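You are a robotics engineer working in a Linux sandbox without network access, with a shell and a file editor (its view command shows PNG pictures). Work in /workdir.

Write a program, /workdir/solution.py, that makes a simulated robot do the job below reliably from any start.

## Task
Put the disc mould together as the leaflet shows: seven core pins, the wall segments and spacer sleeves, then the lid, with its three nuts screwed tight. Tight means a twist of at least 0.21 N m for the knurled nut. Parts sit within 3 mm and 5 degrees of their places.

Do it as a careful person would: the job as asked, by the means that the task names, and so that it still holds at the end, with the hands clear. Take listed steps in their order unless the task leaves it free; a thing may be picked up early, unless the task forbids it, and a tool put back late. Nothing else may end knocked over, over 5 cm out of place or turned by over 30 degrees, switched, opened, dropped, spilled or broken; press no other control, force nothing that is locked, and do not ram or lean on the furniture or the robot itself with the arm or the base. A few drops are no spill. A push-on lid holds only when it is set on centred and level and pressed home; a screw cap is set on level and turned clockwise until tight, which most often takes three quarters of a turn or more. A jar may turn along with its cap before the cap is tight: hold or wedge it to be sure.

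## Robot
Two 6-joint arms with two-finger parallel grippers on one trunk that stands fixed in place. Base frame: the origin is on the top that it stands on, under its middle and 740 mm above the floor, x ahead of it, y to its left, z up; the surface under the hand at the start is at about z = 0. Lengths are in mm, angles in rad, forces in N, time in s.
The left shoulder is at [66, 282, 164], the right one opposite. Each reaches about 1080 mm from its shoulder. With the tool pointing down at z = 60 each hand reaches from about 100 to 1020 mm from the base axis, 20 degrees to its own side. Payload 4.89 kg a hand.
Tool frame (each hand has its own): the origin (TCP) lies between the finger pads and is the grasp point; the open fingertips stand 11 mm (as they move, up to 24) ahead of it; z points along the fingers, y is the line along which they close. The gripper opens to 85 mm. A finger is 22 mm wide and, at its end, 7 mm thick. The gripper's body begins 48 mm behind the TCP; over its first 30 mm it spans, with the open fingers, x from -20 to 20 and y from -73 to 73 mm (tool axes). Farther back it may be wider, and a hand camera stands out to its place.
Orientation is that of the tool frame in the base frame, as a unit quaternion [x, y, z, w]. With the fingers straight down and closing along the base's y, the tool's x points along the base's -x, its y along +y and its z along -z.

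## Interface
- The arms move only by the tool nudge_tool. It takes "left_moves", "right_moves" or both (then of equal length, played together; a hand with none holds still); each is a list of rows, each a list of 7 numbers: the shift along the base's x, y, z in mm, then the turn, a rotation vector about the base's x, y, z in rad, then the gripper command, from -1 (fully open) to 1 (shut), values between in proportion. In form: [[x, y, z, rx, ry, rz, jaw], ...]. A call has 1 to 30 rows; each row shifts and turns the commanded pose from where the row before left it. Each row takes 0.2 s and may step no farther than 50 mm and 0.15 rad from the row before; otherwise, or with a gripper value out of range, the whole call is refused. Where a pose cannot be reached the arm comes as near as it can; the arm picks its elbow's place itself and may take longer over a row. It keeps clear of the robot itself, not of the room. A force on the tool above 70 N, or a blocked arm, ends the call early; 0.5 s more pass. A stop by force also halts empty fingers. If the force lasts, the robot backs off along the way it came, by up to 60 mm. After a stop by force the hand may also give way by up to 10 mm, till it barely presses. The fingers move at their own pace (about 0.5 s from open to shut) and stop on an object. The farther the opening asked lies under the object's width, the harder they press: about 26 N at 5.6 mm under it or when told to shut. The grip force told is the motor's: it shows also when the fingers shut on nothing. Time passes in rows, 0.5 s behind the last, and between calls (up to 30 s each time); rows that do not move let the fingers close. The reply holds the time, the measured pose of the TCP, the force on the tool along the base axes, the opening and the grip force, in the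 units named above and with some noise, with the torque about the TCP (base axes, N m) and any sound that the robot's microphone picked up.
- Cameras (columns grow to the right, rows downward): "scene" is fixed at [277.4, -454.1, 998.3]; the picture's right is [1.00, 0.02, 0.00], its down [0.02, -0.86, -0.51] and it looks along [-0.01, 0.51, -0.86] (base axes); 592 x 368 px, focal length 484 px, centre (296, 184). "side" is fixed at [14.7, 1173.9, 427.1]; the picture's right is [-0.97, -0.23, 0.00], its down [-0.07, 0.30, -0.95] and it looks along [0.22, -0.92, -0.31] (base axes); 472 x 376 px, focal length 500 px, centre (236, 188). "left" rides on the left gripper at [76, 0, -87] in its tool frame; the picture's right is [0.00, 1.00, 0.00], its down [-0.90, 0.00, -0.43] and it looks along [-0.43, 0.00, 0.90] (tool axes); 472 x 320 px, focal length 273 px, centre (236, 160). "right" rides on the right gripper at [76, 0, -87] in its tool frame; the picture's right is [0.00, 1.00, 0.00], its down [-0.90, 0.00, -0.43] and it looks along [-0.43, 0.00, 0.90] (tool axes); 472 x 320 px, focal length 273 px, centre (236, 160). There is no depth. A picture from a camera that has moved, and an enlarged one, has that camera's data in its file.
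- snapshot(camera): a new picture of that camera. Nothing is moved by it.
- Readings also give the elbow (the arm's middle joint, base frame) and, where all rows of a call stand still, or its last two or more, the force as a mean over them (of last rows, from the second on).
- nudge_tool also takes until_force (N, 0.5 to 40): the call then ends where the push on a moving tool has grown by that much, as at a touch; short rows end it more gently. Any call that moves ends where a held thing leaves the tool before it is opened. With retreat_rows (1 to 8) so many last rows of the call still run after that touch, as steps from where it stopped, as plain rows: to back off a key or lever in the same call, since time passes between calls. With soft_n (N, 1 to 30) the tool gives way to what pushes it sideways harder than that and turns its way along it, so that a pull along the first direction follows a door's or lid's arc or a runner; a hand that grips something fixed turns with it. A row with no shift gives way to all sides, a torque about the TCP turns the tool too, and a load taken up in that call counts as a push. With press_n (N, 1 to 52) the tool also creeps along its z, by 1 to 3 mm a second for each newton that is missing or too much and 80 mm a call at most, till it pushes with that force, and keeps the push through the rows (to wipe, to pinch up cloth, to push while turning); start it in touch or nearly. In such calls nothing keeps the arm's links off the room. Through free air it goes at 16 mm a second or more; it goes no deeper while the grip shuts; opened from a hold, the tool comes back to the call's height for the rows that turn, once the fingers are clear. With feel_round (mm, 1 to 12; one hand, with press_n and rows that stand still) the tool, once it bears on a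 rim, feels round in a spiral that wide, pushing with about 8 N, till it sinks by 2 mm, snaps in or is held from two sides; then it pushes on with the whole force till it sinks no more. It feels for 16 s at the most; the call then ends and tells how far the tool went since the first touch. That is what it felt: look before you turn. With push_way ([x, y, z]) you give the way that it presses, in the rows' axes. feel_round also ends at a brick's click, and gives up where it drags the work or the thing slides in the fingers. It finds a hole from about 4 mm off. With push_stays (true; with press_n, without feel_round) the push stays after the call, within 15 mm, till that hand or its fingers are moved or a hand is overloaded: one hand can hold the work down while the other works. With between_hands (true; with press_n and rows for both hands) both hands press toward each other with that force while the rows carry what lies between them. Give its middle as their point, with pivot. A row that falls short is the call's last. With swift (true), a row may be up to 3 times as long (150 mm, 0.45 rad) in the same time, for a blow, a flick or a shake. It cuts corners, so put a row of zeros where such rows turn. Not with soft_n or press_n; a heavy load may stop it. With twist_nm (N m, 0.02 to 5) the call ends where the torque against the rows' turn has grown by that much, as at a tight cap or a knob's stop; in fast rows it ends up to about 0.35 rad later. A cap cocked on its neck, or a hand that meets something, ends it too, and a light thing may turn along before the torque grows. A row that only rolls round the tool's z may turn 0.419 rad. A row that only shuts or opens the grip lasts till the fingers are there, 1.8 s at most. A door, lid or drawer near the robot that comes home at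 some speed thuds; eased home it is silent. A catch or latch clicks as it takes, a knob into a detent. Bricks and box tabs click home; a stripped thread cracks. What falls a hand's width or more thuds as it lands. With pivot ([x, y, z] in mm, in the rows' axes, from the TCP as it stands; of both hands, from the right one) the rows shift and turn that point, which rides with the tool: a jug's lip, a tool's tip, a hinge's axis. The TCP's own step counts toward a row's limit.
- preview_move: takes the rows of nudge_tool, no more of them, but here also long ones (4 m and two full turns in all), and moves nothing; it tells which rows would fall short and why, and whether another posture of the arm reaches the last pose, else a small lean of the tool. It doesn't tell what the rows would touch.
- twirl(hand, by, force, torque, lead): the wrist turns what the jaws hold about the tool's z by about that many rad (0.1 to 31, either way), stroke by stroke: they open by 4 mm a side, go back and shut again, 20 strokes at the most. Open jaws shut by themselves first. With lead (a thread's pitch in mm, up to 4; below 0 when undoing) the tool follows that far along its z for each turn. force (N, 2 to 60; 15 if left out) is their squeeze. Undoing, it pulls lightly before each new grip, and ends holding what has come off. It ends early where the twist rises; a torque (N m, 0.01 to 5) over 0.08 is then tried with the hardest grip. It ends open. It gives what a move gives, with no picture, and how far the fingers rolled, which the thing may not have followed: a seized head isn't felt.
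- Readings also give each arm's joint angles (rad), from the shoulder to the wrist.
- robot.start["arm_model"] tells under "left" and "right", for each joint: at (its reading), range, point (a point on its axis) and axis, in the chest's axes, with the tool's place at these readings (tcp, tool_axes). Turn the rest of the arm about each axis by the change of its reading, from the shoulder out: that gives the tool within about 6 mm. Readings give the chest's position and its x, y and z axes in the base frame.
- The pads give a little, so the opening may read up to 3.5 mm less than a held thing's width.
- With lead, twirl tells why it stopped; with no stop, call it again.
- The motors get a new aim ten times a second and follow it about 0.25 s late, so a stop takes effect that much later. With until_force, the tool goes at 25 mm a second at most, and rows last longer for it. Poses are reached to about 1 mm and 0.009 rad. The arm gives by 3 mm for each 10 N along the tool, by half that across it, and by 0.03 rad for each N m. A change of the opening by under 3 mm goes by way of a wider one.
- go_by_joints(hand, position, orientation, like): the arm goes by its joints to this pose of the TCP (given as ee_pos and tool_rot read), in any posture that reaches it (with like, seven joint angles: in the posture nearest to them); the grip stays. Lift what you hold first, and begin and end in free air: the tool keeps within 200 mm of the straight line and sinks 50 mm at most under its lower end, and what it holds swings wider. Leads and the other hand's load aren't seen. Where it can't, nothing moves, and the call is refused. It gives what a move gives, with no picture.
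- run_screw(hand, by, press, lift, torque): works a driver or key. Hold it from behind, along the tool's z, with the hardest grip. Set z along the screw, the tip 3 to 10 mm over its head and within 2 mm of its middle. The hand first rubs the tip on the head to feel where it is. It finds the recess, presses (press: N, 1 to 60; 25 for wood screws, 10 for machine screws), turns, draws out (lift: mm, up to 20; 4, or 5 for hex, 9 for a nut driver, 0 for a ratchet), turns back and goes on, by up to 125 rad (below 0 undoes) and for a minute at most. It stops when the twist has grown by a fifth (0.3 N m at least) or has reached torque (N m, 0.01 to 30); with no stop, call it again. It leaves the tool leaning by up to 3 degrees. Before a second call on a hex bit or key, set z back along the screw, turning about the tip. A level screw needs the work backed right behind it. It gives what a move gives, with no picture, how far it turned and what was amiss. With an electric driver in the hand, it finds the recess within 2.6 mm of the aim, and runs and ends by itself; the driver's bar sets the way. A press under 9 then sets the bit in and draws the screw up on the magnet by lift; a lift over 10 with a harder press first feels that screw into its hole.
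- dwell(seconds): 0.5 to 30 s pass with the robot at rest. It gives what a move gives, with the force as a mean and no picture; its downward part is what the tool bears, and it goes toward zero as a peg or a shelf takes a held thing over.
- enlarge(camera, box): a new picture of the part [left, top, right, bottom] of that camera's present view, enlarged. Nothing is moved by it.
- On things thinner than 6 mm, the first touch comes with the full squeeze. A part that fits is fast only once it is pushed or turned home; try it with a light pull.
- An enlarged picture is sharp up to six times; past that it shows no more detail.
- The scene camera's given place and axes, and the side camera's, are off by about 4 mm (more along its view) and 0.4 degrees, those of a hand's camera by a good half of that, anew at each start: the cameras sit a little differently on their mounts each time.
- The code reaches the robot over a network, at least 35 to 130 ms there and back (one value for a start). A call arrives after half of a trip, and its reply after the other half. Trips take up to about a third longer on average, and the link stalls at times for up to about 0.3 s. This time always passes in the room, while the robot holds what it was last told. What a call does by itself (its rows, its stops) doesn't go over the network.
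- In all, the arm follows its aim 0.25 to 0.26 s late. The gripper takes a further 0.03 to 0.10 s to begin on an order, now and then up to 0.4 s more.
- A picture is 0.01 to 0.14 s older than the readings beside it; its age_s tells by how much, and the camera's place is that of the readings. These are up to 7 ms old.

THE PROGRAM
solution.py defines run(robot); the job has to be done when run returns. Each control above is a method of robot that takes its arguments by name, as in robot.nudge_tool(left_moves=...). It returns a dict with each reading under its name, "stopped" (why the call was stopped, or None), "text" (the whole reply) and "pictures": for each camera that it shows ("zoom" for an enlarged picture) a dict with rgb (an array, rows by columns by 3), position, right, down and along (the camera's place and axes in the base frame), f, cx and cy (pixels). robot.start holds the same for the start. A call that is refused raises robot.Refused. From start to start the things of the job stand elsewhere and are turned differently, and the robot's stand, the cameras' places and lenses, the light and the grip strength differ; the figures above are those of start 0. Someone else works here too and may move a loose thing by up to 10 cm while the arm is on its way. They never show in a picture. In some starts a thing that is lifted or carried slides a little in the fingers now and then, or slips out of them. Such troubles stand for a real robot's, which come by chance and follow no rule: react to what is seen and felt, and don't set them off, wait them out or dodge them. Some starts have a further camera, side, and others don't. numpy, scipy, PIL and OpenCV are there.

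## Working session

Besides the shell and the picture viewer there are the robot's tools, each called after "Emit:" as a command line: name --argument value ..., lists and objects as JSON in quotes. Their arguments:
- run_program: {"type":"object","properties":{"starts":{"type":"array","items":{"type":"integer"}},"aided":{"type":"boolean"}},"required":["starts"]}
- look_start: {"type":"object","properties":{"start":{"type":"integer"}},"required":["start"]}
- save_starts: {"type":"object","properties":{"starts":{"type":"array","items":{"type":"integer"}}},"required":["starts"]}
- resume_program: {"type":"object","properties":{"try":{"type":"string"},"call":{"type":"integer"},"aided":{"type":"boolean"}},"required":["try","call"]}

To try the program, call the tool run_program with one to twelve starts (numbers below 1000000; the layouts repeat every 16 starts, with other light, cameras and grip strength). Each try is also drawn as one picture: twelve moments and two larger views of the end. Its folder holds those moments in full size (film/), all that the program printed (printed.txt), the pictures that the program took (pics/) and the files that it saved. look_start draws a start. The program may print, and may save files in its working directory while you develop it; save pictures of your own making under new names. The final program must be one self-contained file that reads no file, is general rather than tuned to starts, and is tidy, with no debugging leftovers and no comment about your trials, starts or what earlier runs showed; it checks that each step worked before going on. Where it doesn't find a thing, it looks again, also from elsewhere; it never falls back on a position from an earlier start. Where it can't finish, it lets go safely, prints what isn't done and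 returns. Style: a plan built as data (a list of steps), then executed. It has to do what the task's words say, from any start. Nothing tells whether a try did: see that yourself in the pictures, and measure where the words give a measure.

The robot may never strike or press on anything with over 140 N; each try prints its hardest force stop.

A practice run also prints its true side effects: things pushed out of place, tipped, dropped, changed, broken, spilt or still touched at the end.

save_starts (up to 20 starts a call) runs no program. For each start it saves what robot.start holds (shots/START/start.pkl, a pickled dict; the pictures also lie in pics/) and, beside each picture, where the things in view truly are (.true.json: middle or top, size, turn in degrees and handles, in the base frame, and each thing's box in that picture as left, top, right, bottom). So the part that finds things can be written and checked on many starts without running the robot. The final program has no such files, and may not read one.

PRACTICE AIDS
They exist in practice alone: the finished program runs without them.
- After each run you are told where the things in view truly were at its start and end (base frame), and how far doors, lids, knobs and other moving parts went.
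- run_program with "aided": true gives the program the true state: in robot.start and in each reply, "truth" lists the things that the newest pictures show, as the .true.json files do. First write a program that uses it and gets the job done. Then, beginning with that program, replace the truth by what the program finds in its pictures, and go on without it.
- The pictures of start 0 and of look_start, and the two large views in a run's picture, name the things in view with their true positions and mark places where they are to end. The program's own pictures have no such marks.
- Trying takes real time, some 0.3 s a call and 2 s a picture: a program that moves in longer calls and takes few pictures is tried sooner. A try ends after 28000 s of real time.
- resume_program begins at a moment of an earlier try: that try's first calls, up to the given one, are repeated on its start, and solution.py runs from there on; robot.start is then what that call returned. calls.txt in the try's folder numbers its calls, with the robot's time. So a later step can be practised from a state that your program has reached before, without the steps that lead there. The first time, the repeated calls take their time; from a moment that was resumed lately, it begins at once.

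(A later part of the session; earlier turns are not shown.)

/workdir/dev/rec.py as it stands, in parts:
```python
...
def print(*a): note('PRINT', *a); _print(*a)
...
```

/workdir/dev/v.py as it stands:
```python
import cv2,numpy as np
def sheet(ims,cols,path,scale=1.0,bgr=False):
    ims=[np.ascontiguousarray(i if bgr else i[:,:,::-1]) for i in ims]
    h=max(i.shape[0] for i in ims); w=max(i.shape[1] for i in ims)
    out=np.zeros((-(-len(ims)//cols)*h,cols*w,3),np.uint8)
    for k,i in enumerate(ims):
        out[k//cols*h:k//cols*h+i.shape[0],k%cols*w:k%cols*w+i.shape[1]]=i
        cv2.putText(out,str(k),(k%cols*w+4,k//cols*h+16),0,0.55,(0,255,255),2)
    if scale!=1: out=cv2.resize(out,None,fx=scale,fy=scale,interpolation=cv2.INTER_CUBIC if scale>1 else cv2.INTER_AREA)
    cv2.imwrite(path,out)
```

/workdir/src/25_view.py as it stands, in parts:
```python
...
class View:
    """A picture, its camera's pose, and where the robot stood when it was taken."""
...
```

```bash
cd /workdir; cat src/70_job.py; cat dev/rec.py dev/lib.py dev/build.sh
```

```text
# ---------------------------------------------------------------- the job

STOCK = {"leaflet": 1, "mould": 1, "rack": 1, "lid": 1, "segment": 3, "nut": 3, "sleeve": 3, "pin": 7}
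LEAST_SCORE = {"leaflet": 0.78, "mould": 0.84, "rack": 0.72, "lid": 0.65, "segment": 0.74, "nut": 0.66,
               "sleeve": 0.68, "pin": 0.7}
LEAST_SUPPORT = 0.4
SEATS = {"pin": [pose(hole + UP * HOLE_FLOOR) for hole in HOLES],
         "segment": [flat_pose(0, 0, PLATE_TOP, angle) for angle in STUD_ANGLES],
         "sleeve": [pose(stud + UP * PLATE_TOP) for stud in STUDS],
         "lid": [pose(UP * LID_SEAT)],
         "nut": [pose(stud + UP * NUT_ON_THREAD) for stud in STUDS]}
# How far over its seat a part first meets the mould.
ENTRY = {"pin": DISC_TOP - HOLE_FLOOR, "segment": WALL_HEIGHT, "sleeve": STUD_TOP - PLATE_TOP,
         "lid": STUD_TOP - LID_SEAT, "nut": STUD_TOP - NUT_ON_THREAD}
SEATING_FORCE = {"pin": 8, "segment": 10, "sleeve": 8, "lid": 10, "nut": 5}
SIDE_GIVE = 0.15     # mm that the arm gives sideways for each newton
TIGHT = 0.33         # N m, with room to spare over the 0.21 that are asked for
# Survey stations for the left arm, mirrored for the right: x, y, z, yaw, lean.
STATIONS = [(330, 90, 480, 90, -10), (330, 300, 480, 90, -10), (330, 510, 480, 90, -10),
            (380, 560, 420, 170, 0), (380, 150, 420, 170, 0)]
MORE_STATIONS = [(520, 300, 440, 20, 0), (520, 620, 440, 20, 0), (200, 720, 400, 230, 0), (200, 120, 400, 130, 0)]
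# Views of the disc for calibration: distance, roll, lean, how far aside the disc is.
DISC_VIEWS = [(270, -130, 0, 50), (185, -65, 0, 0), (190, 0, -20, 0), (185, 65, 0, 0), (270, 130, 0, -50)]


class Missing(Trouble):
    """A part is not where it was last seen."""


class Job:
    def __init__(self, robot):
        self.robot = robot
        self.room = Room(find_wall(robot.start["pictures"]["scene"]) - 15, [Thing("unseen", np.eye(4))])
        self.arms = left, right = [Arm(robot, name, self.room) for name in ("left", "right")]
        left.other, right.other = right, left
        self.active = right
        self.mould_poses = {}
        self.seated = {}
        self.survey_views = []

    def use(self, arm, park=PARKS[0]):
        """Make room for one arm by parking the other."""
        if row_size(arm.other.aim, park_pose(arm.other, park)) > 0.2:
            arm.other.travel(park_pose(arm.other, park))
        self.active = arm

    def seat(self, arm, kind, slot):
        """A part's place, by the mould's pose as this arm's own camera measured it."""
        return self.mould_poses[arm] @ SEATS[kind][slot]

    # ---- finding

    def tour(self, arm, poses):
        """A picture from each of these poses that the arm can get to."""
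        self.use(arm)
        views = []
        for T in poses:
            with suppress(NoWay):
                arm.travel(T)
                views.append((arm, arm.view()))
        return views

    def survey(self, stations):
        views = []
        for arm in (self.active, self.active.other):
            side = -arm.kinematics.side
            arm.opening = FULL_OPENING
            views += self.tour(arm, [pose((x, side * y, z), tool_down(side * yaw * DEG, lean * DEG))
                                     for x, y, z, yaw, lean in stations])
        return views

    def missing(self):
        return [kind for kind, count in STOCK.items() if len(self.room.all(kind)) < count]

    def identify(self, views):
        """Add to the room those missing things that the views show."""
        views = [replace(view, camera=view.tool @ CAMERA_MOUNT @ arm.camera_fix) for arm, view in views]
        if self.room.bench is None:
            self.room.bench = Maps(views).bench()
        for kind in STOCK:
            if kind in self.missing():
                known = self.room.without(*self.room.all("unseen")).things
                for score, thing in Maps(views, known).find(kind, STOCK[kind] - len(self.room.all(kind)), self.room.bench):
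                    if score > LEAST_SCORE[kind]:
                        self.room.things.append(thing)
                        if kind == "rack":
                            self.room.things += [Thing("pin", thing.pose @ pose((RACK_PITCH * i, 0, RACK_FLOOR)))
                                                 for i in range(-3, 4)]

    def find_everything(self):
        """Look over the whole bench."""
        for arm in self.arms:
            if arm.aim[2, 3] < 375:
                arm.slide(shifted(arm.aim, UP * (380 - arm.aim[2, 3])), 1)
        for stations in (STATIONS, MORE_STATIONS):
            self.survey_views += self.survey(stations)
            self.room.things[:] = self.room.all("unseen")
            self.identify(self.survey_views)
            if not self.missing():
                break
        if {"leaflet", "mould", "rack"} & set(self.missing()):
            raise Trouble(f"did not find: {', '.join(self.missing())}")
        self.room.things[:] = self.room.without(*self.room.all("unseen")).things

    def calibrate(self):
        """Measure the mould closely with each hand's camera, and with it that camera's mount."""
        mould = self.room.all("mould")[0]
        middle = apply(mould.pose, UP * DISC_TOP)
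        for arm in (self.active, self.active.other):
            self.use(arm)
            arm.camera_fix, views = np.eye(4), []
            for distance, roll, lean, aside in DISC_VIEWS:
                T = arm.viewpoint(middle, distance, roll * DEG, lean * DEG)
                with suppress(NoWay):
                    arm.travel(shifted(T, aside * T[:3, 1]))
                    views.append(arm.view(middle + polar(DISC_R + 14, around(8))))
            if len(views) < 3:
                raise Trouble(f"the {arm.name} arm cannot look at the mould")
            arm.camera_fix, self.mould_poses[arm], support = fit_camera(views, mould, self.room)
            if support < 0.5:
                raise Trouble(f"the {arm.name} camera does not show the mould's disc clearly")
            mould.pose = self.mould_poses[arm]
        self.room.things[:] = [mould] + self.room.all("leaflet")
        self.identify(self.survey_views)

    def search(self, near):
        """Look for missing parts: first around a point, then over the whole bench."""
        views = []
        for arm in (self.active, self.active.other):
            if len(views) < 2:
                arm.opening = FULL_OPENING
                views += self.tour(arm, [arm.viewpoint(np.r_[near[:2], 0], 420, roll * DEG, lean * DEG, 15 * DEG)
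                                         for roll, lean in ((-100, 0), (0, -15), (100, 0))])
        self.identify(views)
        for stations in (STATIONS, MORE_STATIONS):
            if self.missing():
                views += self.survey(stations)
                self.identify(views)

    def lose(self, part, near):
        self.room.things[:] = self.room.without(part).things
        self.search(near)

    def close_view(self, arm, kind, T, margin):
        corners = apply(T, BULK[kind][:, :3])[:, None] + (BULK[kind][0, 3] + margin) * BALL
        return arm.view(corners.reshape(-1, 3))

    def measure(self, arm, part):
        """Look closely at a loose part and correct its pose."""
        found, support = fit_resting(self.close_view(arm, part.kind, part.pose, 12), part, self.room)
        if support < LEAST_SUPPORT:
            raise Missing(f"a {part.kind} is not where it was seen")
        part.pose = found

    def measure_in_hand(self, arm):
        """Look at how the held part lies between the fingers."""
        kind = arm.held.kind
        view = self.close_view(arm, kind, arm.pose @ arm.in_hand, 10)
        spin = {"segment": 0.6, "lid": 1.5}.get(kind, 0) * DEG
        found, support = fit_pose(view, kind, view.tool @ arm.in_hand, self.room, view.tool @ pose(UP * 12),
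                                  (1.5, 0.4, 3, 0.3 * DEG, 1.5 * DEG, spin),
                                  (span(4, 1), 0, span(8, 1) + 5, 0, span(6 * DEG, 2 * DEG), span(2 * spin, DEG)))
        if support > LEAST_SUPPORT:
            arm.in_hand = inverse(view.tool) @ found

    # ---- handling

    def pick(self, part, goals):
        """Take a part up in a way that lets it be set down at one of the goals."""
        for grasp in islice(plan_grasps(self.arms, self.active, self.room, part, goals), 12):
            arm = grasp.arm
            with suppress(NoWay):
                self.use(arm, grasp.park)
                arm.opening = grasp.opening
                arm.travel(backed_off(grasp.tool(part.pose), STANDOFF))
                self.measure(arm, part)
                T = grasp.tool(part.pose)
                if (pose_cost(arm, grasp.park, self.room, T, grasp.opening, LIFT) < np.inf
                        and arm.reaches([backed_off(T, 40), T, shifted(T, UP * LIFT)])):
                    self.close_on(arm, T, part.kind)
                    arm.held, arm.in_hand = part, grasp.in_hand
                    self.room.things.remove(part)
                    arm.slide(shifted(arm.aim, UP * LIFT), 0.4)
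                    return grasp
        raise NoWay(f"found no way to take a {part.kind}")

    def close_on(self, arm, T, kind):
        """Go in along the fingers and shut them; back out if they meet something or find nothing."""
        start, opening = arm.aim, arm.opening
        arm.slide(backed_off(T, 48), 0.3)
        if not arm.creep(arm.corrected(T), 6):
            arm.set_opening(0)
            if abs(arm.width - GRIP_WIDTH[kind]) < 2.5:
                return
            arm.set_opening(opening)
        arm.slide(start)
        raise Trouble(f"the fingers did not close on the {kind}")

    def lower(self, arm, goal):
        """Lower the held part onto its seat, giving way sideways where it catches. True once it is there."""
        kind = arm.held.kind
        T = goal @ inverse(arm.in_hand)
        if not arm.creep(arm.corrected(shifted(T, UP * (ENTRY[kind] + 5))), 5):
            target = arm.corrected(shifted(T, -3 * UP))
        else:
            return False
        free = arm.force
        for _ in range(6):
            arm.creep(target, SEATING_FORCE[kind], 3)
            if arm.pose[2, 3] - T[2, 3] < 1.5:
                return True
            push = (arm.force - free) * (1, 1, 0)
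            aside = unit(push) * min(0.3 + 1.5 * SIDE_GIVE * length(push), 1.5)
            target = shifted(target, aside)
            arm.send([shifted(arm.aim, aside + 2 * UP)])
        return False

    def let_go(self, arm):
        """Open the fingers where the held part is, and back off."""
        part, arm.held = arm.held, None
        part.pose = arm.pose @ arm.in_hand
        self.room.things.append(part)
        arm.set_opening(release_opening(part.kind))
        arm.slide(backed_off(arm.aim, STANDOFF))

    def height_over(self, arm, part, seat):
        """Look at a part that was set on its seat: how far over it is it? None if it is not there."""
        loose = part.kind in ("segment", "lid")
        found, support = fit_pose(self.close_view(arm, part.kind, shifted(seat, 6 * UP), 12), part.kind, seat,
                                  self.room.without(part), seat, (0.5, 0.5, 12, *[0.5 * DEG * loose] * 3),
                                  (span(1, 1), span(1, 1), span(14, 1) + 10, 0, 0, 0))
        if support < LEAST_SUPPORT:
            return None
        part.pose = found
        return found[2, 3] - seat[2, 3]

    def fit_part(self, kind, slot):
        """Put one part in its place."""
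        if not self.room.loose(kind):
            self.search(self.room.all("mould")[0].pose[:3, 3])
        if not self.room.loose(kind):
            raise Trouble(f"did not find a loose {kind}")
        seat = self.seat(self.active, kind, slot)
        part = min(self.room.loose(kind), key=lambda thing: length(thing.grip_point - seat[:3, 3]))
        try:
            grasp = self.pick(part, variants(kind, seat))
            arm = grasp.arm
            _, goal = best_goal(arm, grasp.park, self.room, kind, arm.in_hand, variants(kind, self.seat(arm, kind, slot)))
            for _ in range(3):
                arm.travel(shifted(goal @ inverse(arm.in_hand), UP * hover_height(goal)))
                self.measure_in_hand(arm)
                if self.lower(arm, goal):
                    break
                arm.slide(shifted(arm.aim, UP * (ENTRY[kind] + 5)), 0.3)
            else:
                raise Trouble(f"the {kind} does not go in")
            self.let_go(arm)
            height = self.height_over(arm, part, goal)
            if height is None:
                raise Missing(f"the {kind} is not on its seat")
        except Dropped:
            arm = self.active
            arm.held = None
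            self.lose(part, arm.pose[:3, 3])
            raise
        except Missing:
            self.lose(part, part.grip_point)
            raise
        if abs(height) > 2.5:
            raise Trouble(f"the {kind} stands {height:.0f} mm off its seat")
        part.placed, self.seated[kind, slot] = True, part

    def tighten(self, slot):
        """Run a nut down its stud and tighten it."""
        nut, arm = self.seated["nut", slot], self.active
        seat = self.mould_poses[arm] @ pose(STUDS[slot] + UP * NUT_SEAT)
        bearing = arm.kinematics.stance(pose(seat[:3, 3], tool_down()))[0]
        T = tool_for("nut", seat[:3, 3], bearing, 0, nut.pose[2, 3] + FINGER_LEVEL["nut"] + 1)
        arm.opening = release_opening("nut")
        arm.travel(backed_off(T, STANDOFF))
        arm.view()
        self.close_on(arm, T, "nut")
        for _ in range(5):
            reply = self.robot.twirl(hand=arm.name, by=31, torque=TIGHT, lead=NUT_LEAD)
            arm.read(reply)
            arm.aim, arm.opening = arm.pose, round(arm.width)
            if reply["stopped"]:
                break
        arm.slide(backed_off(arm.aim, STANDOFF))
        height = self.height_over(arm, nut, seat)
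        if height is None or abs(height) > 2 or "torque asked for" not in (reply["stopped"] or ""):
            raise Trouble("the nut is not tight on the lid")

    def withdraw(self):
        """Take the hands clear of the work."""
        self.active.travel(park_pose(self.active, PARKS[0]))


@dataclass
class Step:
    aim: str
    action: callable
    arguments: tuple = ()
    tries: int = 4


PLAN = [Step("find the parts", Job.find_everything, tries=2),
        Step("measure the mould", Job.calibrate, tries=2),
        *(Step(f"fit {kind} {slot + 1}", Job.fit_part, (kind, slot))
          for kind in ("pin", "segment", "sleeve", "lid") for slot in range(STOCK[kind])),
        *(step for slot in range(STOCK["nut"]) for step in (Step(f"put nut {slot + 1} on", Job.fit_part, ("nut", slot)),
                                                            Step(f"tighten nut {slot + 1}", Job.tighten, (slot,))))]


def carry_out(job, step):
    for _ in range(step.tries):
        try:
            step.action(job, *step.arguments)
            return True
        except Trouble as trouble:
            print(f"{step.aim}: {trouble}")
            if job.active.held:
                return False
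    return False


def run(robot):
    job = Job(robot)
    for index, step in enumerate(PLAN):
        if not carry_out(job, step):
            print("Not done:", ", ".join(step.aim for step in PLAN[index:]))
            break
    else:
        print("The mould is together and its nuts are tight.")
    if not job.active.held:
        job.withdraw()


# ---- dev recorder
import pickle, builtins, traceback
REC = []
TRUTH = {}
LOG = open('log.txt', 'w')
NOW = [0.0]
def note(*a):
    LOG.write(f'{NOW[0]:6.1f} {NCALL[0]:4d} ' + ' '.join(str(np.round(x, 2)) if isinstance(x, (np.ndarray, float)) else str(x) for x in a) + '\n'); LOG.flush()
NCALL = [0]
class Spy:
    def __init__(self, robot):
        self._r = robot; self.start = robot.start; self.Refused = robot.Refused
    def __getattr__(self, name):
        f = getattr(self._r, name)
        def call(**k):
            NCALL[0] += 1
            r = f(**k)
            if 'time' in r: NOW[0] = r['time']
            if 'truth' in r: TRUTH['now'] = r['truth']
            if name == 'twirl': note('twirl', r['fingers rolled'], r.get('strokes'), np.array(r[k['hand'] + '_ee_pos']), r[k['hand'] + '_wrist_torque'])
            if r.get('heard'): note('HEARD', r['heard'])
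            if r.get('stopped') and 'as much as was asked' not in r['stopped']: note('STOP', name, r['stopped'][:150])
            return r
        return call
_view = Arm.view
def _spy_view(self, *a, **k):
    v = _view(self, *a, **k)
    import inspect
    REC.append(dict(view={k: getattr(v, k) for k in ('picture', 'camera', 'tool', 'opening', 'robot')}, arm=self.name, fn=[f.function for f in inspect.stack()[1:4]], t=NOW[0], call=NCALL[0], truth=TRUTH.pop('now', None),
                    held=self.held and self.held.kind, in_hand=self.in_hand, fix=self.camera_fix, ee=self.pose, wall=self.room.wall,
                    things=[(t.kind, t.pose.copy(), t.placed) for t in self.room.things]))
    return v
Arm.view = _spy_view
_print = print
def print(*a): note('PRINT', *a); _print(*a)
def wrap_fn(owner, name, show):
    f = getattr(owner, name) if owner else globals()[name]
    def g(*a, **k):
        r = f(*a, **k); show(r, *a, **k); return r
    setattr(owner, name, g) if owner else globals().__setitem__(name, g)
def six(T): return np.r_[T[:3, 3], Rotation.from_matrix(T[:3, :3]).as_rotvec() / DEG]
def show_fit(r, view, kind, T, room, frame, spread, ranges):
    import inspect
    REC[-1].setdefault('fits', []).append(dict(kind=kind, T=T, found=r[0], support=r[1], frame=frame, spread=spread))
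    if kind != 'mould': note('fit', f'#{len(REC)-1}', inspect.stack()[2].function, kind, r[0][:3, 3], 'change', six(inverse(frame) @ r[0] @ inverse(T) @ frame), 'support', r[1])
wrap_fn(None, 'fit_pose', show_fit)
wrap_fn(None, 'fit_camera', lambda r, *a: note('camera', six(r[0]), 'mould', six(r[1]), r[2]))
wrap_fn(Arm, 'creep', lambda r, a, goal, *k: note('creep', a.name, 'touch' if r else 'free', 'at', a.pose[:3, 3], 'pose-aim', a.pose[:3, 3] - a.aim[:3, 3], 'F', a.force))
wrap_fn(Arm, 'set_opening', lambda r, a, w: note('grip', w, a.width))
wrap_fn(Job, 'identify', lambda r, j, v: note('identify', len(v), 'missing', j.missing(), [(t.kind[:2], *np.round(t.grip_point).astype(int).tolist()) for t in j.room.things if not t.placed and (t.kind != 'pin' or tilt_of(t.pose) > .1)]))
wrap_fn(Job, 'pick', lambda r, j, p, g: note('picked', p.kind, r.arm.name, 'lean', float(np.arcsin(-r.arm.aim[2, 0]) / DEG), 'cost', float(r.cost)))
_lower = Job.lower
def _spy_lower(j, arm, goal):
    r = _lower(j, arm, goal); note('lower', r, 'off', six(inverse(goal) @ inverse(arm.reading_error) @ arm.pose @ arm.in_hand)); return r
Job.lower = _spy_lower
_carry = carry_out
def carry_out(job, step):
    note('==', step.aim); r = _carry(job, step); pickle.dump(REC, open('log.pkl', 'wb')); return r
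_run = run
def run(robot):
    np.set_printoptions(precision=2, suppress=True, linewidth=200)
    try: _run(Spy(robot))
    except Exception: note(traceback.format_exc()); print(traceback.format_exc()[-400:])
    finally: pickle.dump(REC, open('log.pkl', 'wb'))
import sys,glob,pickle,time,os; sys.path.insert(0,'/workdir/dev')
exec(''.join(open(f).read() for f in sorted(glob.glob('/workdir/src/*.py'))))
from v import sheet
np.set_printoptions(precision=2,suppress=True,linewidth=200)
def latest(s,name='log.pkl'): return sorted(glob.glob(f'/workdir/runs/*_start{s}/{name}'))[-1]
def views_of(rec): return [View(**d) for d in rec]
import json
KIND={'core pin':'pin','wall segment':'segment','spacer sleeve':'sleeve','mould lid':'lid','knurled nut':'nut','leaflet':'leaflet'}
def truth_pose(t):
    k=KIND.get(t['name']); c=np.array(t['centre'],float); a=(t['yaw']+90)*DEG
    if k=='segment': c=c-polar(64,a)
    if k=='lid': c=c-polar(18.3,a)
    return k,flat_pose(c[0],c[1],t['foot_top_z'][0],a)
def truth_start(s):
    out=[]
    for f in glob.glob(f'/workdir/shots/{s%16}/pics/*.true.json'):
        for t in json.load(open(f))['things']:
            k,T=truth_pose(t)
            if k and not any(kk==k and length(TT[:3,3]-T[:3,3])<5 for kk,TT in out): out.append((k,T))
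    return out
#!/bin/bash
# dev/build.sh            -> final solution.py
# dev/build.sh x.py ...   -> src + the given dev files
cd /workdir; cat src/*.py "$@" > solution.py; python -m py_compile solution.py
```

```bash
cd /workdir; ls runs/012_start19 runs/012_start19/film | head -40; cat runs/012_start19/log.txt | cut -c1-190 | tail -90
```

```text
runs/012_start19:
calls.txt
film
film.png
log.pkl
log.txt
pics
printed.txt
solution.py

runs/012_start19/film:
00_0s.png
01_35s.png
02_62s.png
03_91s.png
04_123s.png
05_174s.png
06_205s.png
07_256s.png
08_324s.png
09_405s.png
10_512s.png
11_610s.png
 321.0  165 fit #31 measure_in_hand pin [296.36  19.07  87.03] change [-0.22 -0.21  0.76 -0.16 -0.07  0.  ] support 0.94
 324.3  166 creep left free at [297.2  19.1  90.1] pose-aim [-1.11  0.38  0.84] F [-0.6 -0.3 -1. ]
 327.2  167 creep left touch at [297.2  19.3  62.7] pose-aim [-1.51  0.64 -0.02] F [ 0.1 -0.1 -0.3]
 327.2  167 lower True off [ 0.26  0.51  0.53 -0.08 -0.04 -0.3 ]
 328.2  168 grip 21 20.5
 330.0  170 fit #32 height_over pin [297.13  18.6    3.09] change [-0.27  0.12 -0.91  0.    0.    0.  ] support 0.94
 330.0  170 == fit pin 5
 334.8  173 fit #33 fit_resting pin [ 204.8  -337.94    5.  ] change [0.8  0.06 0.   0.   0.   0.  ] support 0.87
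 339.2  176 creep left free at [ 204.1 -338.7   61.3] pose-aim [-2.03  0.09 -0.95] F [0.2 0.  0. ]
 340.2  177 grip 0 12.2
 341.5  178 picked pin left lean 0.2 cost 0.04
 346.8  181 fit #34 measure_in_hand pin [295.96 -19.13  87.63] change [ 0.17 -0.19 -0.39 -0.3   0.25 -0.  ] support 0.91
 350.1  182 creep left free at [297.4 -19.1  88.2] pose-aim [-1.23 -0.36 -0.47] F [-0.4 -0.3 -1.3]
 353.0  183 creep left touch at [297.6 -19.2  61.6] pose-aim [-1.09 -0.66 -0.01] F [ 0.2  0.  -0.6]
 353.0  183 lower True off [-0.31  0.02  0.62  0.02  0.01  0.16]
 354.1  184 grip 21 20.3
 355.9  186 fit #35 height_over pin [296.86 -19.23   3.46] change [-0.01  0.38 -0.54  0.    0.    0.  ] support 0.93
 355.9  186 == fit pin 6
 362.1  189 fit #36 fit_resting pin [ 205.27 -376.      5.  ] change [ 1.27 -0.    0.    0.    0.    0.  ] support 0.93
 366.7  192 creep left free at [ 203.3 -376.5   61.3] pose-aim [-2.48 -0.33 -1.05] F [-0.6 -0.1  0.2]
 367.7  193 grip 0 11.8
 369.0  194 picked pin left lean 0.25 cost 0.77
 373.3  197 fit #37 measure_in_hand pin [327.31 -37.1   87.76] change [ 1.39 -0.17 -0.51  0.14  0.28  0.  ] support 0.91
 376.6  198 creep left free at [331.2 -39.3  88.2] pose-aim [-1.46 -0.23 -0.36] F [-0.1 -0.3 -0.1]
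 379.6  199 creep left touch at [331.  -39.2  60.6] pose-aim [-2.05  0.03 -0.03] F [0.  1.  0.3]
 379.6  199 lower True off [ 0.6   0.26 -0.06 -0.01  0.12  0.22]
 380.6  200 grip 21 20.1
 382.4  202 fit #38 height_over pin [330.13 -38.5    3.21] change [-0.18  0.31 -0.79  0.    0.   -0.  ] support 0.91
 382.4  202 == fit pin 7
 390.1  205 fit #39 fit_resting pin [ 204.48 -415.09    5.  ] change [ 0.48 -1.09  0.    0.    0.    0.  ] support 0.87
 394.6  208 creep left free at [ 206.3 -413.5   64.1] pose-aim [-1.48 -0.45 -1.53] F [-0.8 -0.5 -0.4]
 395.6  209 grip 0 12.3
 396.9  210 picked pin left lean 15.17 cost 1.76
 402.0  213 fit #40 measure_in_hand pin [359.77 -17.23  86.5 ] change [ 2.37 -0.2  -1.01  0.31  0.49 -0.  ] support 0.86
 405.3  214 creep left free at [361.8 -17.7  90.3] pose-aim [-2.33  0.18 -1.52] F [-0.1  0.3 -1.7]
 408.3  215 creep left touch at [362.6 -17.6  63.4] pose-aim [-2.17  0.64 -0.06] F [-3.3  0.2  1. ]
 408.3  215 lower True off [ 0.12 -0.48  0.6  -0.01 -0.15 -0.25]
 409.4  216 grip 21 20.6
 411.2  218 fit #41 height_over pin [363.14 -19.33   3.71] change [-0.1   0.17 -0.29  0.    0.    0.  ] support 0.91
 411.2  218 == fit segment 1
 417.4  221 fit #42 fit_resting segment [ 428.38 -365.63    0.  ] change [ 0.46  0.71  0.    0.    0.   -0.79] support 0.92
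 422.1  224 creep left free at [ 424.1 -282.6   41.4] pose-aim [-1.34  0.46 -0.55] F [-0.2  0.2  0. ]
 423.1  225 grip 0 15.7
 424.4  226 picked segment left lean -0.08 cost 1.37
 429.8  229 fit #43 measure_in_hand segment [330.17  -1.3   87.43] change [-0.31  0.48  0.83  0.49  0.54 -0.62] support 0.85
 432.0  230 creep left free at [409.1 -19.6  98.3] pose-aim [-1.19 -0.34  0.44] F [-0.5 -0.2 -2.2]
 435.7  231 creep left free at [410.2 -19.2  55.7] pose-aim [-1.08 -0.14  2.08] F [-1.3 -0.1  2.8]
 435.7  231 lower True off [-0.37  0.06 -0.79  0.18  0.37  0.18]
 437.1  232 grip 24 24.2
 438.9  234 fit #44 height_over segment [329.82  -0.07  12.64] change [-0.32  0.07 -1.36 -0.47  0.29  0.66] support 0.84
 438.9  234 == fit segment 2
 444.2  237 fit #45 fit_resting segment [ -41.23 -203.2     0.  ] change [-2.28 -5.07  0.    0.    0.   -1.98] support 0.74
 448.9  240 creep left free at [  38.  -226.1   42. ] pose-aim [-1.67 -0.32 -0.26] F [ 0.7  0.1 -0.3]
 449.9  241 grip 0 15.8
 451.1  242 picked segment left lean -0.08 cost 1.29
 458.2  245 fit #46 measure_in_hand segment [327.7   -0.59  87.53] change [ 1.04  0.25  0.32  0.22  0.65 -0.31] support 0.9
 460.4  246 creep left free at [308.7  79.7  98. ] pose-aim [-1.09 -0.3   0.81] F [ 0.1 -0.5 -2.4]
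 464.3  247 creep left touch at [308.7  79.2  56.2] pose-aim [-0.89 -1.1  -0.  ] F [-0.8  0.5 -1.5]
 464.3  247 lower True off [-0.58  0.74  0.01  0.02 -0.13 -0.28]
 465.4  248 grip 24 24.1
 467.2  250 fit #47 height_over segment [330.38  -0.53  13.43] change [-0.45 -0.01 -0.57 -0.32 -0.16  0.49] support 0.94
 467.2  250 == fit segment 3
 484.9  256 fit #48 fit_resting segment [ 478.6  -540.96   -0.  ] change [ 1.68 -1.05  0.    0.    0.   -0.08] support 0.95
 489.6  259 creep right free at [ 550.7 -502.7   42.2] pose-aim [1.31 1.07 0.25] F [1.3 1.1 1.2]
 490.6  260 grip 0 15.6
 491.9  261 picked segment right lean 0.37 cost 2.19
 503.1  265 fit #49 measure_in_hand segment [331.21   1.41  85.29] change [-0.95  0.13  2.5   0.04 -3.03  0.41] support 0.8
 505.5  266 creep right free at [272.1 -58.9 100.7] pose-aim [1.44 0.16 0.79] F [-0.2 -0.1 -1.9]
 509.4  267 creep right touch at [272.  -58.3  58.4] pose-aim [ 1.21  1.22 -0.01] F [ 1.   0.5 -2.1]
 509.4  267 lower True off [-0.54 -0.67 -0.5   0.24 -0.18 -0.05]
 510.4  268 grip 24 23.9
 512.3  270 fit #50 height_over segment [330.2    0.28  12.93] change [ 0.12 -0.35 -1.07  0.21  0.06  0.65] support 0.86
 512.3  270 == fit sleeve 1
 518.3  273 fit #51 fit_resting sleeve [ 283.1  -151.16    0.  ] change [-1.9  -1.16  0.    0.    0.    0.  ] support 0.92
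 522.8  276 creep right free at [ 283.5 -151.8   42.4] pose-aim [1.43 0.39 0.67] F [ 0.4 -0.4  0.3]
 523.8  277 grip 0 19.7
 525.0  278 picked sleeve right lean 0.03 cost 0.09
 528.0  280 STOP nudge_tool stopped in row 10 (right hand): the held thing left the tool; the commanded pose is now the measured one
 540.7  289 identify 3 missing [] [('mo', 331, 0, 5), ('le', 483, 0, 5), ('ra', 204, -300, 5), ('li', 285, 384, 5), ('nu', 84, 114, 5), ('nu', 156, 132, 5), ('nu', 303, 177, 5), ('sl', 285, 
 540.7  289 PRINT fit sleeve 1: a sleeve slipped out of the right hand
 547.9  292 fit #55 fit_resting sleeve [ 266.97 -140.79    0.  ] change [-12.03   0.21   0.     0.     0.     0.  ] support 0.28
 560.5  301 identify 3 missing [] [('mo', 331, 0, 5), ('le', 483, 0, 5), ('ra', 204, -300, 5), ('li', 285, 384, 5), ('nu', 84, 114, 5), ('nu', 156, 132, 5), ('nu', 303, 177, 5), ('sl', 285, 
 560.5  301 PRINT fit sleeve 1: a sleeve is not where it was seen
 567.6  304 fit #59 fit_resting sleeve [ 284.97 -148.88    0.  ] change [ 5.97 -1.88  0.    0.    0.    0.  ] support 0.29
 580.4  313 identify 3 missing [] [('mo', 331, 0, 5), ('le', 483, 0, 5), ('ra', 204, -300, 5), ('li', 285, 384, 5), ('nu', 84, 114, 5), ('nu', 156, 132, 5), ('nu', 303, 177, 5), ('sl', 285, 
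 580.4  313 PRINT fit sleeve 1: a sleeve is not where it was seen
 587.2  316 fit #63 fit_resting sleeve [ 268.53 -144.68    0.  ] change [-7.47  2.32  0.    0.    0.    0.  ] support 0.31
 600.2  325 identify 3 missing [] [('mo', 331, 0, 5), ('le', 483, 0, 5), ('ra', 204, -300, 5), ('li', 285, 384, 5), ('nu', 84, 114, 5), ('nu', 156, 132, 5), ('nu', 303, 177, 5), ('sl', 285, 
 600.2  325 PRINT fit sleeve 1: a sleeve is not where it was seen
 600.2  325 PRINT Not done: fit sleeve 1, fit sleeve 2, fit sleeve 3, fit lid 1, put nut 1 on, tighten nut 1, put nut 2 on, tighten nut 2, put nut 3 on, tighten nut 3
```

```bash
cd /workdir; for s in 0 17 18 19 20 22 24 25 28 29; do echo "--- $s"; grep -n -E "STOP|HEARD|PRINT" runs/012_start$s/log.txt | grep -v "twirl" | cut -c1-200; done
```

```text
--- 0
51: 270.1  146 PRINT fit pin 3: the pin stands -3 mm off its seat
153: 513.1  296 PRINT fit sleeve 1: the sleeve stands -3 mm off its seat
165: 537.6  314 PRINT fit sleeve 1: the sleeve stands -3 mm off its seat
177: 561.8  332 PRINT fit sleeve 1: the sleeve stands -3 mm off its seat
188: 586.7  348 PRINT fit sleeve 1: the sleeve stands -3 mm off its seat
189: 586.7  348 PRINT Not done: fit sleeve 1, fit sleeve 2, fit sleeve 3, fit lid 1, put nut 1 on, tighten nut 1, put nut 2 on, tighten nut 2, put nut 3 on, tighten nut 3
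--- 17
84: 380.5  196 PRINT fit pin 7: the pin stands 3 mm off its seat
145: 537.1  291 PRINT fit sleeve 1: the sleeve stands -3 mm off its seat
157: 561.2  309 PRINT fit sleeve 1: the sleeve stands -3 mm off its seat
225: 881.2  417 PRINT put nut 2 on: a nut slipped out of the right hand
263:1267.7  471 PRINT The mould is together and its nuts are tight.
--- 18
185: 623.0  359 PRINT fit sleeve 3: the sleeve stands -5 mm off its seat
221: 824.2  487 PRINT fit sleeve 3: the sleeve is not on its seat
225: 959.5  557 PRINT fit sleeve 3: did not find a loose sleeve
229:1095.3  627 PRINT fit sleeve 3: did not find a loose sleeve
230:1095.3  627 PRINT Not done: fit sleeve 3, fit lid 1, put nut 1 on, tighten nut 1, put nut 2 on, tighten nut 2, put nut 3 on, tighten nut 3
--- 19
135: 528.0  280 STOP nudge_tool stopped in row 10 (right hand): the held thing left the tool; the commanded pose is now the measured one
137: 540.7  289 PRINT fit sleeve 1: a sleeve slipped out of the right hand
140: 560.5  301 PRINT fit sleeve 1: a sleeve is not where it was seen
143: 580.4  313 PRINT fit sleeve 1: a sleeve is not where it was seen
146: 600.2  325 PRINT fit sleeve 1: a sleeve is not where it was seen
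147: 600.2  325 PRINT Not done: fit sleeve 1, fit sleeve 2, fit sleeve 3, fit lid 1, put nut 1 on, tighten nut 1, put nut 2 on, tighten nut 2, put nut 3 on, tighten nut 3
--- 20
14: 306.5  153 PRINT fit pin 1: a pin slipped out of the right hand
54: 524.7  279 PRINT fit pin 4: a pin slipped out of the right hand
80: 707.8  381 PRINT fit pin 6: did not find a loose pin
84: 842.1  452 PRINT fit pin 6: did not find a loose pin
88: 976.5  523 PRINT fit pin 6: did not find a loose pin
92:1111.5  594 PRINT fit pin 6: did not find a loose pin
93:1111.5  594 PRINT Not done: fit pin 6, fit pin 7, fit segment 1, fit segment 2, fit segment 3, fit sleeve 1, fit sleeve 2, fit sleeve 3, fit lid 1, put nut 1 on, tighten nut 1, put nut 2 on, tighte
--- 22
101: 389.1  215 PRINT fit segment 2: the fingers did not close on the segment
104: 406.0  227 PRINT fit segment 2: a segment is not where it was seen
140: 502.4  282 PRINT fit sleeve 1: the sleeve stands -4 mm off its seat
151: 526.7  298 PRINT fit sleeve 1: the sleeve stands -4 mm off its seat
162: 550.2  314 PRINT fit sleeve 1: the sleeve stands -3 mm off its seat
175: 575.5  334 PRINT fit sleeve 1: the sleeve stands -3 mm off its seat
176: 575.5  334 PRINT Not done: fit sleeve 1, fit sleeve 2, fit sleeve 3, fit lid 1, put nut 1 on, tighten nut 1, put nut 2 on, tighten nut 2, put nut 3 on, tighten nut 3
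--- 24
204: 993.9  374 PRINT tighten nut 2: the nut is not tight on the lid
238:1218.5  427 PRINT The mould is together and its nuts are tight.
--- 25
58: 316.0  166 PRINT fit pin 3: the pin stands -3 mm off its seat
80: 378.4  201 PRINT fit pin 4: the pin stands -3 mm off its seat
129: 496.9  275 STOP nudge_tool stopped in row 10 (right hand): the held thing left the tool; the commanded pose is now the measured one
131: 507.9  284 PRINT fit segment 1: a segment slipped out of the right hand
175: 618.1  350 PRINT fit sleeve 1: the sleeve stands -3 mm off its seat
188: 644.0  370 PRINT fit sleeve 1: the sleeve stands -4 mm off its seat
200: 667.4  388 PRINT fit sleeve 1: the sleeve stands -4 mm off its seat
230: 728.8  440 PRINT fit sleeve 1: the sleeve stands -3 mm off its seat
231: 728.8  440 PRINT Not done: fit sleeve 1, fit sleeve 2, fit sleeve 3, fit lid 1, put nut 1 on, tighten nut 1, put nut 2 on, tighten nut 2, put nut 3 on, tighten nut 3
--- 28
101: 388.0  216 STOP nudge_tool stopped in row 8 (right hand): the held thing left the tool; the commanded pose is now the measured one
103: 404.8  226 PRINT fit segment 2: a segment slipped out of the right hand
137: 487.1  276 PRINT fit sleeve 1: the sleeve stands -3 mm off its seat
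149: 509.5  294 PRINT fit sleeve 1: the sleeve stands -3 mm off its seat
160: 532.8  310 PRINT fit sleeve 1: the sleeve stands -3 mm off its seat
171: 552.8  326 PRINT fit sleeve 1: the sleeve stands -3 mm off its seat
172: 552.8  326 PRINT Not done: fit sleeve 1, fit sleeve 2, fit sleeve 3, fit lid 1, put nut 1 on, tighten nut 1, put nut 2 on, tighten nut 2, put nut 3 on, tighten nut 3
--- 29
99: 397.5  218 PRINT fit segment 1: the fingers did not close on the segment
102: 413.6  230 PRINT fit segment 1: a segment is not where it was seen
237:1203.1  429 PRINT The mould is together and its nuts are tight.
```

```bash
cd /workdir; p(){ echo "--- $1"; sed -n "$2p" runs/012_start$1/log.txt | cut -c1-170; }; p 17 217,230; p 20 6,17; p 20 46,58; p 25 122,135; p 28 94,106; p 22 95,110; p 29 93,108
```

```text
--- 17
 852.4  398 twirl 4.07 4 [443.2 -49.8  84.5] [0.01, 0.01, -0.03]
 852.4  398 STOP twirl the twist at the wrist rose to the torque asked for
 854.2  400 fit #75 height_over nut [443.39 -49.43  56.4 ] change [-0.01 -0.23  0.4   0.    0.    0.  ] support 0.86
 854.2  400 == put nut 2 on
 859.6  403 fit #76 fit_resting nut [179.76 161.33   0.  ] change [-0.24 -0.67  0.    0.    0.    0.  ] support 0.86
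 863.8  406 creep right free at [179.6 159.6  27.2] pose-aim [-0.51 -0.74 -0.14] F [ 0.2 -0.2  0. ]
 864.8  407 grip 0 30.3
 881.2  417 identify 3 missing [] [('mo', 330, -49, 5), ('le', 528, -24, 5), ('ra', 207, -348, 5), ('nu', 75, 144, 5), ('nu', 180, 162, 5)]
 881.2  417 PRINT put nut 2 on: a nut slipped out of the right hand
 889.6  420 fit #80 fit_resting nut [180.27 161.6    0.  ] change [ 0.27 -0.4   0.    0.    0.    0.  ] support 0.84
 893.9  423 creep right free at [180.4 160.2  26.2] pose-aim [-0.76 -0.42 -1.19] F [ 0.3 -0.4 -0.7]
 895.8  424 grip 0 29.5
 897.0  425 picked nut right lean -0.04 cost 0.39
 901.4  428 fit #81 measure_in_hand nut [273.87  49.25  87.89] change [-0.09 -0.1  -0.64  0.07  0.06 -0.  ] support 0.85
--- 20
 156.2   76 identify 10 missing [] [('mo', 380, 100, 5), ('le', 576, 126, 5), ('ra', 258, -201, 5), ('li', 444, 483, 5), ('se', 558, -175, 18), ('se', 413, -135, 18), ('s
 156.2   76 == fit pin 1
 176.0   79 fit #20 fit_resting pin [254.66 -86.21   5.  ] change [-3.34  0.79  0.    0.    0.    0.  ] support 0.88
 180.3   82 creep right free at [254.9 -86.4  62.4] pose-aim [0.26 0.53 1.04] F [-0.2  0.6  0.1]
 181.6   83 grip 0 11.8
 195.4   93 identify 3 missing ['pin'] [('mo', 380, 100, 5), ('le', 576, 126, 5), ('ra', 258, -201, 5), ('li', 444, 483, 5), ('se', 558, -175, 18), ('se', 413, -135, 18),
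 261.6  129 identify 13 missing ['pin'] [('mo', 380, 100, 5), ('le', 576, 126, 5), ('ra', 258, -201, 5), ('li', 444, 483, 5), ('se', 558, -175, 18), ('se', 413, -135, 18)
 306.5  153 identify 19 missing ['pin'] [('mo', 380, 100, 5), ('le', 576, 126, 5), ('ra', 258, -201, 5), ('li', 444, 483, 5), ('se', 558, -175, 18), ('se', 413, -135, 18)
 306.5  153 PRINT fit pin 1: a pin slipped out of the right hand
 319.0  157 fit #40 fit_resting pin [ 254.48 -124.3     5.  ] change [-3.52  0.7   0.    0.    0.    0.  ] support 0.86
 323.3  160 creep right free at [ 253.8 -124.2   62.8] pose-aim [-1.79  0.8   0.46] F [ 0.5 -0.1 -0.2]
 324.3  161 grip 0 11.9
--- 20
 389.0  202 fit #48 height_over pin [379.62 137.97   4.03] change [0.19 0.12 0.03 0.   0.   0.  ] support 0.93
 389.0  202 == fit pin 4
 394.7  205 fit #49 fit_resting pin [ 254.55 -238.34    5.  ] change [-3.45  0.66  0.    0.    0.    0.  ] support 0.89
 399.0  208 creep right free at [ 255.6 -237.4   62.4] pose-aim [0.37 1.09 0.45] F [-0.4  0.5  0. ]
 400.0  209 grip 0 12.0
 413.3  219 identify 3 missing ['pin'] [('mo', 380, 100, 5), ('le', 576, 126, 5), ('ra', 258, -201, 5), ('li', 444, 483, 5), ('se', 558, -175, 18), ('se', 413, -135, 18),
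 480.1  255 identify 13 missing ['pin'] [('mo', 380, 100, 5), ('le', 576, 126, 5), ('ra', 258, -201, 5), ('li', 444, 483, 5), ('se', 558, -175, 18), ('se', 413, -135, 18)
 524.7  279 identify 19 missing ['pin'] [('mo', 380, 100, 5), ('le', 576, 126, 5), ('ra', 258, -201, 5), ('li', 444, 483, 5), ('se', 558, -175, 18), ('se', 413, -135, 18)
 524.7  279 PRINT fit pin 4: a pin slipped out of the right hand
 536.7  283 fit #69 fit_resting pin [ 254.61 -276.41    5.  ] change [-3.39  0.59  0.    0.    0.    0.  ] support 0.92
 541.1  286 creep right free at [ 255.2 -276.6   61.9] pose-aim [ 0.92  0.45 -0.57] F [0.1 0.1 0. ]
 542.1  287 grip 0 11.9
 543.3  288 picked pin right lean 0.17 cost 0.1
--- 25
 478.8  263 grip 21 21.6
 480.6  265 fit #48 height_over pin [ 413.   -218.81    5.42] change [ 0.44 -0.53  1.42  0.    0.    0.  ] support 0.87
 480.6  265 == fit segment 1
 487.5  268 fit #49 fit_resting segment [ 152.09 -130.49    0.  ] change [-0.85 -1.27  0.    0.    0.    0.16] support 0.82
 491.8  271 creep right free at [ 234.6 -131.    40.9] pose-aim [-0.09  0.97 -0.4 ] F [ 0.3 -0.1 -0.4]
 492.8  272 grip 0 15.6
 494.0  273 picked segment right lean -0.2 cost 1.45
 496.9  275 STOP nudge_tool stopped in row 10 (right hand): the held thing left the tool; the commanded pose is now the measured one
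 507.9  284 identify 3 missing [] [('mo', 381, -200, 5), ('le', 570, -198, 5), ('ra', 258, -498, 5), ('li', 390, 120, 5), ('se', 373, -459, 18), ('se', 631, -471, 18), ('
 507.9  284 PRINT fit segment 1: a segment slipped out of the right hand
 515.5  287 fit #53 fit_resting segment [ 150.   -106.19    0.  ] change [ 0.29 -0.68  0.    0.    0.    0.4 ] support 0.95
 519.8  290 creep right free at [ 211.3 -163.1   41.7] pose-aim [-0.14 -0.57 -0.27] F [-0.2  0.3  0.7]
 520.8  291 grip 0 15.8
 522.0  292 picked segment right lean 0.05 cost 1.29
--- 28
 368.2  204 grip 24 23.8
 369.9  206 fit #43 height_over segment [380.59 150.13  13.27] change [ 0.25  0.28 -0.73 -0.24  0.05  0.8 ] support 0.79
 369.9  206 == fit segment 2
 378.4  209 fit #44 fit_resting segment [ 283.08 -131.91    0.  ] change [1.07 1.24 0.   0.   0.   0.79] support 0.79
 383.0  212 creep right free at [ 362.4 -109.6   42.5] pose-aim [0.87 1.6  0.61] F [ 0.4 -0.3  0.7]
 384.1  213 grip 0 15.6
 385.3  214 picked segment right lean 0.19 cost 1.36
 388.0  216 STOP nudge_tool stopped in row 8 (right hand): the held thing left the tool; the commanded pose is now the measured one
 404.8  226 identify 3 missing [] [('mo', 380, 150, 5), ('le', 570, 147, 5), ('ra', 255, -150, 5), ('li', 441, 510, 5), ('se', 369, -402, 18), ('nu', 183, 174, 5), ('nu',
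 404.8  226 PRINT fit segment 2: a segment slipped out of the right hand
 411.1  229 fit #48 fit_resting segment [ 285.21 -136.44    0.  ] change [-0.91  0.97  0.    0.    0.    1.83] support 0.82
 415.3  232 creep right free at [348.5 -83.7  41.9] pose-aim [0.15 0.09 0.71] F [-0.1  0.4 -0.7]
 416.3  233 grip 0 15.6
--- 22
 373.1  206 fit #43 height_over segment [380.07 149.53  13.67] change [ 0.2  -0.18 -0.33  0.3   0.08 -0.64] support 0.82
 373.1  206 == fit segment 2
 380.5  209 fit #44 fit_resting segment [ 408.1 -162.4    0. ] change [ 0.15  0.02 -0.    0.    0.   -0.29] support 0.83
 385.4  212 creep right free at [ 331.7 -132.2   41.7] pose-aim [ 0.22 -0.25 -0.58] F [-0.1  0.4 -0.4]
 386.3  213 grip 0 0.1
 387.3  214 grip 33 32.6
 389.1  215 PRINT fit segment 2: the fingers did not close on the segment
 393.6  218 fit #45 fit_resting segment [ 417.55 -182.08    0.  ] change [ 10.53 -12.65  -0.     0.     0.    -4.91] support 0.07
 406.0  227 identify 3 missing [] [('mo', 380, 150, 5), ('le', 561, 162, 5), ('ra', 255, -150, 5), ('li', 441, 558, 5), ('se', 579, -205, 18), ('nu', 219, 213, 5), ('nu',
 406.0  227 PRINT fit segment 2: a segment is not where it was seen
 415.2  230 fit #49 fit_resting segment [ 405.03 -236.21    0.  ] change [-0.25 -1.16  0.    0.    0.    1.37] support 0.82
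 419.6  233 creep right free at [ 328.5 -206.6   41.6] pose-aim [-0.31 -1.86 -0.37] F [-0.7  0.   0.6]
 420.7  234 grip 0 15.8
 421.9  235 picked segment right lean 0.24 cost 1.31
 427.6  238 fit #50 measure_in_hand segment [378.85 148.    87.69] change [-0.62  0.07 -1.06 -0.   -0.15  0.43] support 0.8
 429.7  239 creep right free at [356.  229.3  95.7] pose-aim [-0.27 -1.41 -1.54] F [-0.2  0.1 -2.2]
--- 29
 382.5  208 lower True off [ 0.45  0.17  1.46  0.23 -0.24  0.14]
 383.5  209 grip 21 20.8
 385.4  211 fit #41 height_over pin [412.4   81.54   4.28] change [ 0.34 -0.15  0.28  0.    0.    0.  ] support 0.94
 385.4  211 == fit segment 1
 391.6  214 fit #42 fit_resting segment [ 259.35 -137.24    0.  ] change [-1.66  0.97 -0.    0.    0.    0.15] support 0.99
 395.9  217 creep right touch at [ 342.2 -151.8   58.9] pose-aim [ 0.26  4.14 -0.41] F [0.  0.2 1.9]
 397.5  218 PRINT fit segment 1: the fingers did not close on the segment
 401.1  221 fit #43 fit_resting segment [ 271.09 -143.79    0.  ] change [11.03  0.66 -0.    0.    0.    5.  ] support 0.11
 413.6  230 identify 3 missing [] [('mo', 380, 101, 5), ('le', 561, 60, 5), ('ra', 255, -198, 5), ('li', 333, 441, 5), ('se', 431, -171, 18), ('se', 512, -111, 18), ('nu'
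 413.6  230 PRINT fit segment 1: a segment is not where it was seen
 422.7  233 fit #47 fit_resting segment [ 428.99 -102.23    0.  ] change [-0.1  -0.97 -0.    0.    0.   -0.52] support 0.97
 427.2  236 creep right free at [ 506.3 -132.6   41. ] pose-aim [-1.9   3.59 -1.87] F [ 0.4 -0.2  0. ]
 428.3  237 grip 0 15.5
 429.5  238 picked segment right lean 0.0 cost 1.31
 434.3  241 fit #48 measure_in_hand segment [378.   106.74  88.19] change [-0.38 -0.09 -0.61 -0.01 -0.08  0.08] support 0.64
 436.6  242 creep right free at [460.9  79.3  96.4] pose-aim [-1.59  4.16 -0.43] F [ 0.6  0.7 -2.6]
```

```bash
cd /workdir; sed -n 272,284p runs/012_start19/calls.txt | cut -c1-300; echo; sed -n 60,72p runs/012_start20/calls.txt | cut -c1-300; ls runs/012_start19/pics | head; ls runs/012_start19/pics | wc -l
```

```text
272 518.3 s nudge_tool
273 518.4 s enlarge
274 518.7 s preview_move
275 520.1 s nudge_tool
276 522.8 s nudge_tool
277 523.8 s nudge_tool
278 525.0 s nudge_tool
279 525.5 s preview_move
280 528.0 s nudge_tool
281 528.2 s preview_move
282 531.9 s nudge_tool
283 532.0 s snapshot
284 532.3 s preview_move

60 130.7 s nudge_tool
61 131.0 s preview_move
62 136.6 s nudge_tool
63 142.2 s nudge_tool
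64 142.3 s enlarge
65 142.5 s preview_move
66 145.7 s nudge_tool
67 145.8 s enlarge
68 146.0 s preview_move
69 149.2 s nudge_tool
70 149.3 s enlarge
71 149.5 s preview_move
72 152.7 s nudge_tool
000_left.json
000_left.png
000_right.json
000_right.png
000_scene.json
000_scene.png
000_side.json
000_side.png
010_right.json
010_right.png
142
```

```bash
cd /workdir; cat dev/v.py; cat > dev/b1.py <<'E'
from lib import *
ims=[]
for s in (0,17,18,24):
    rec=pickle.load(open(f'/workdir/runs/012_start{s}/log.pkl','rb'))
    n=0
    for i,r in enumerate(rec):
        for f in r.get('fits',[]):
            if f['kind']=='sleeve' and n<3:
                n+=1
                v=View(**r['view']); im=cv2.resize(v.picture['rgb'],None,fx=1,fy=1)
                ims.append(im); print(s,i,r['fn'],f['found'][:3,3],f['support'])
sheet(ims,3,'/tmp/a.png',1)
E
cd dev; python b1.py
```

```text
import cv2,numpy as np
def sheet(ims,cols,path,scale=1.0,bgr=False):
    ims=[np.ascontiguousarray(i if bgr else i[:,:,::-1]) for i in ims]
    h=max(i.shape[0] for i in ims); w=max(i.shape[1] for i in ims)
    out=np.zeros((-(-len(ims)//cols)*h,cols*w,3),np.uint8)
    for k,i in enumerate(ims):
        out[k//cols*h:k//cols*h+i.shape[0],k%cols*w:k%cols*w+i.shape[1]]=i
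        cv2.putText(out,str(k),(k%cols*w+4,k//cols*h+16),0,0.55,(0,255,255),2)
    if scale!=1: out=cv2.resize(out,None,fx=scale,fy=scale,interpolation=cv2.INTER_CUBIC if scale>1 else cv2.INTER_AREA)
    cv2.imwrite(path,out)
0 54 ['close_view', 'measure', 'pick'] [518.54 101.98   0.  ] 0.8848605090412924
0 55 ['close_view', 'measure_in_hand', 'fit_part'] [492.27 200.56  84.86] 0.6802158187693009
0 56 ['close_view', 'height_over', 'fit_part'] [494.34 200.05  10.97] 0.9241630692964778
17 53 ['close_view', 'measure', 'pick'] [ 263.78 -218.74    0.  ] 0.9059381250109546
17 54 ['close_view', 'measure_in_hand', 'fit_part'] [441.81 -46.6   88.16] 0.7984115207678696
17 55 ['close_view', 'height_over', 'fit_part'] [443.9  -48.38  11.39] 0.9520420057108421
18 52 ['close_view', 'measure', 'pick'] [310.36 -54.92   0.  ] 0.880263027442646
18 53 ['close_view', 'measure_in_hand', 'fit_part'] [496.64 103.31  86.34] 0.6702908341376858
18 54 ['close_view', 'height_over', 'fit_part'] [494.31 100.81  12.54] 0.9329710273512672
24 50 ['close_view', 'measure', 'pick'] [ 453.43 -256.28    0.  ] 0.8929606858556359
24 51 ['close_view', 'measure_in_hand', 'fit_part'] [492.   -98.07  85.92] 0.6741047657451961
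24 52 ['close_view', 'height_over', 'fit_part'] [ 492.78 -100.17   12.27] 0.9191424976074412
```

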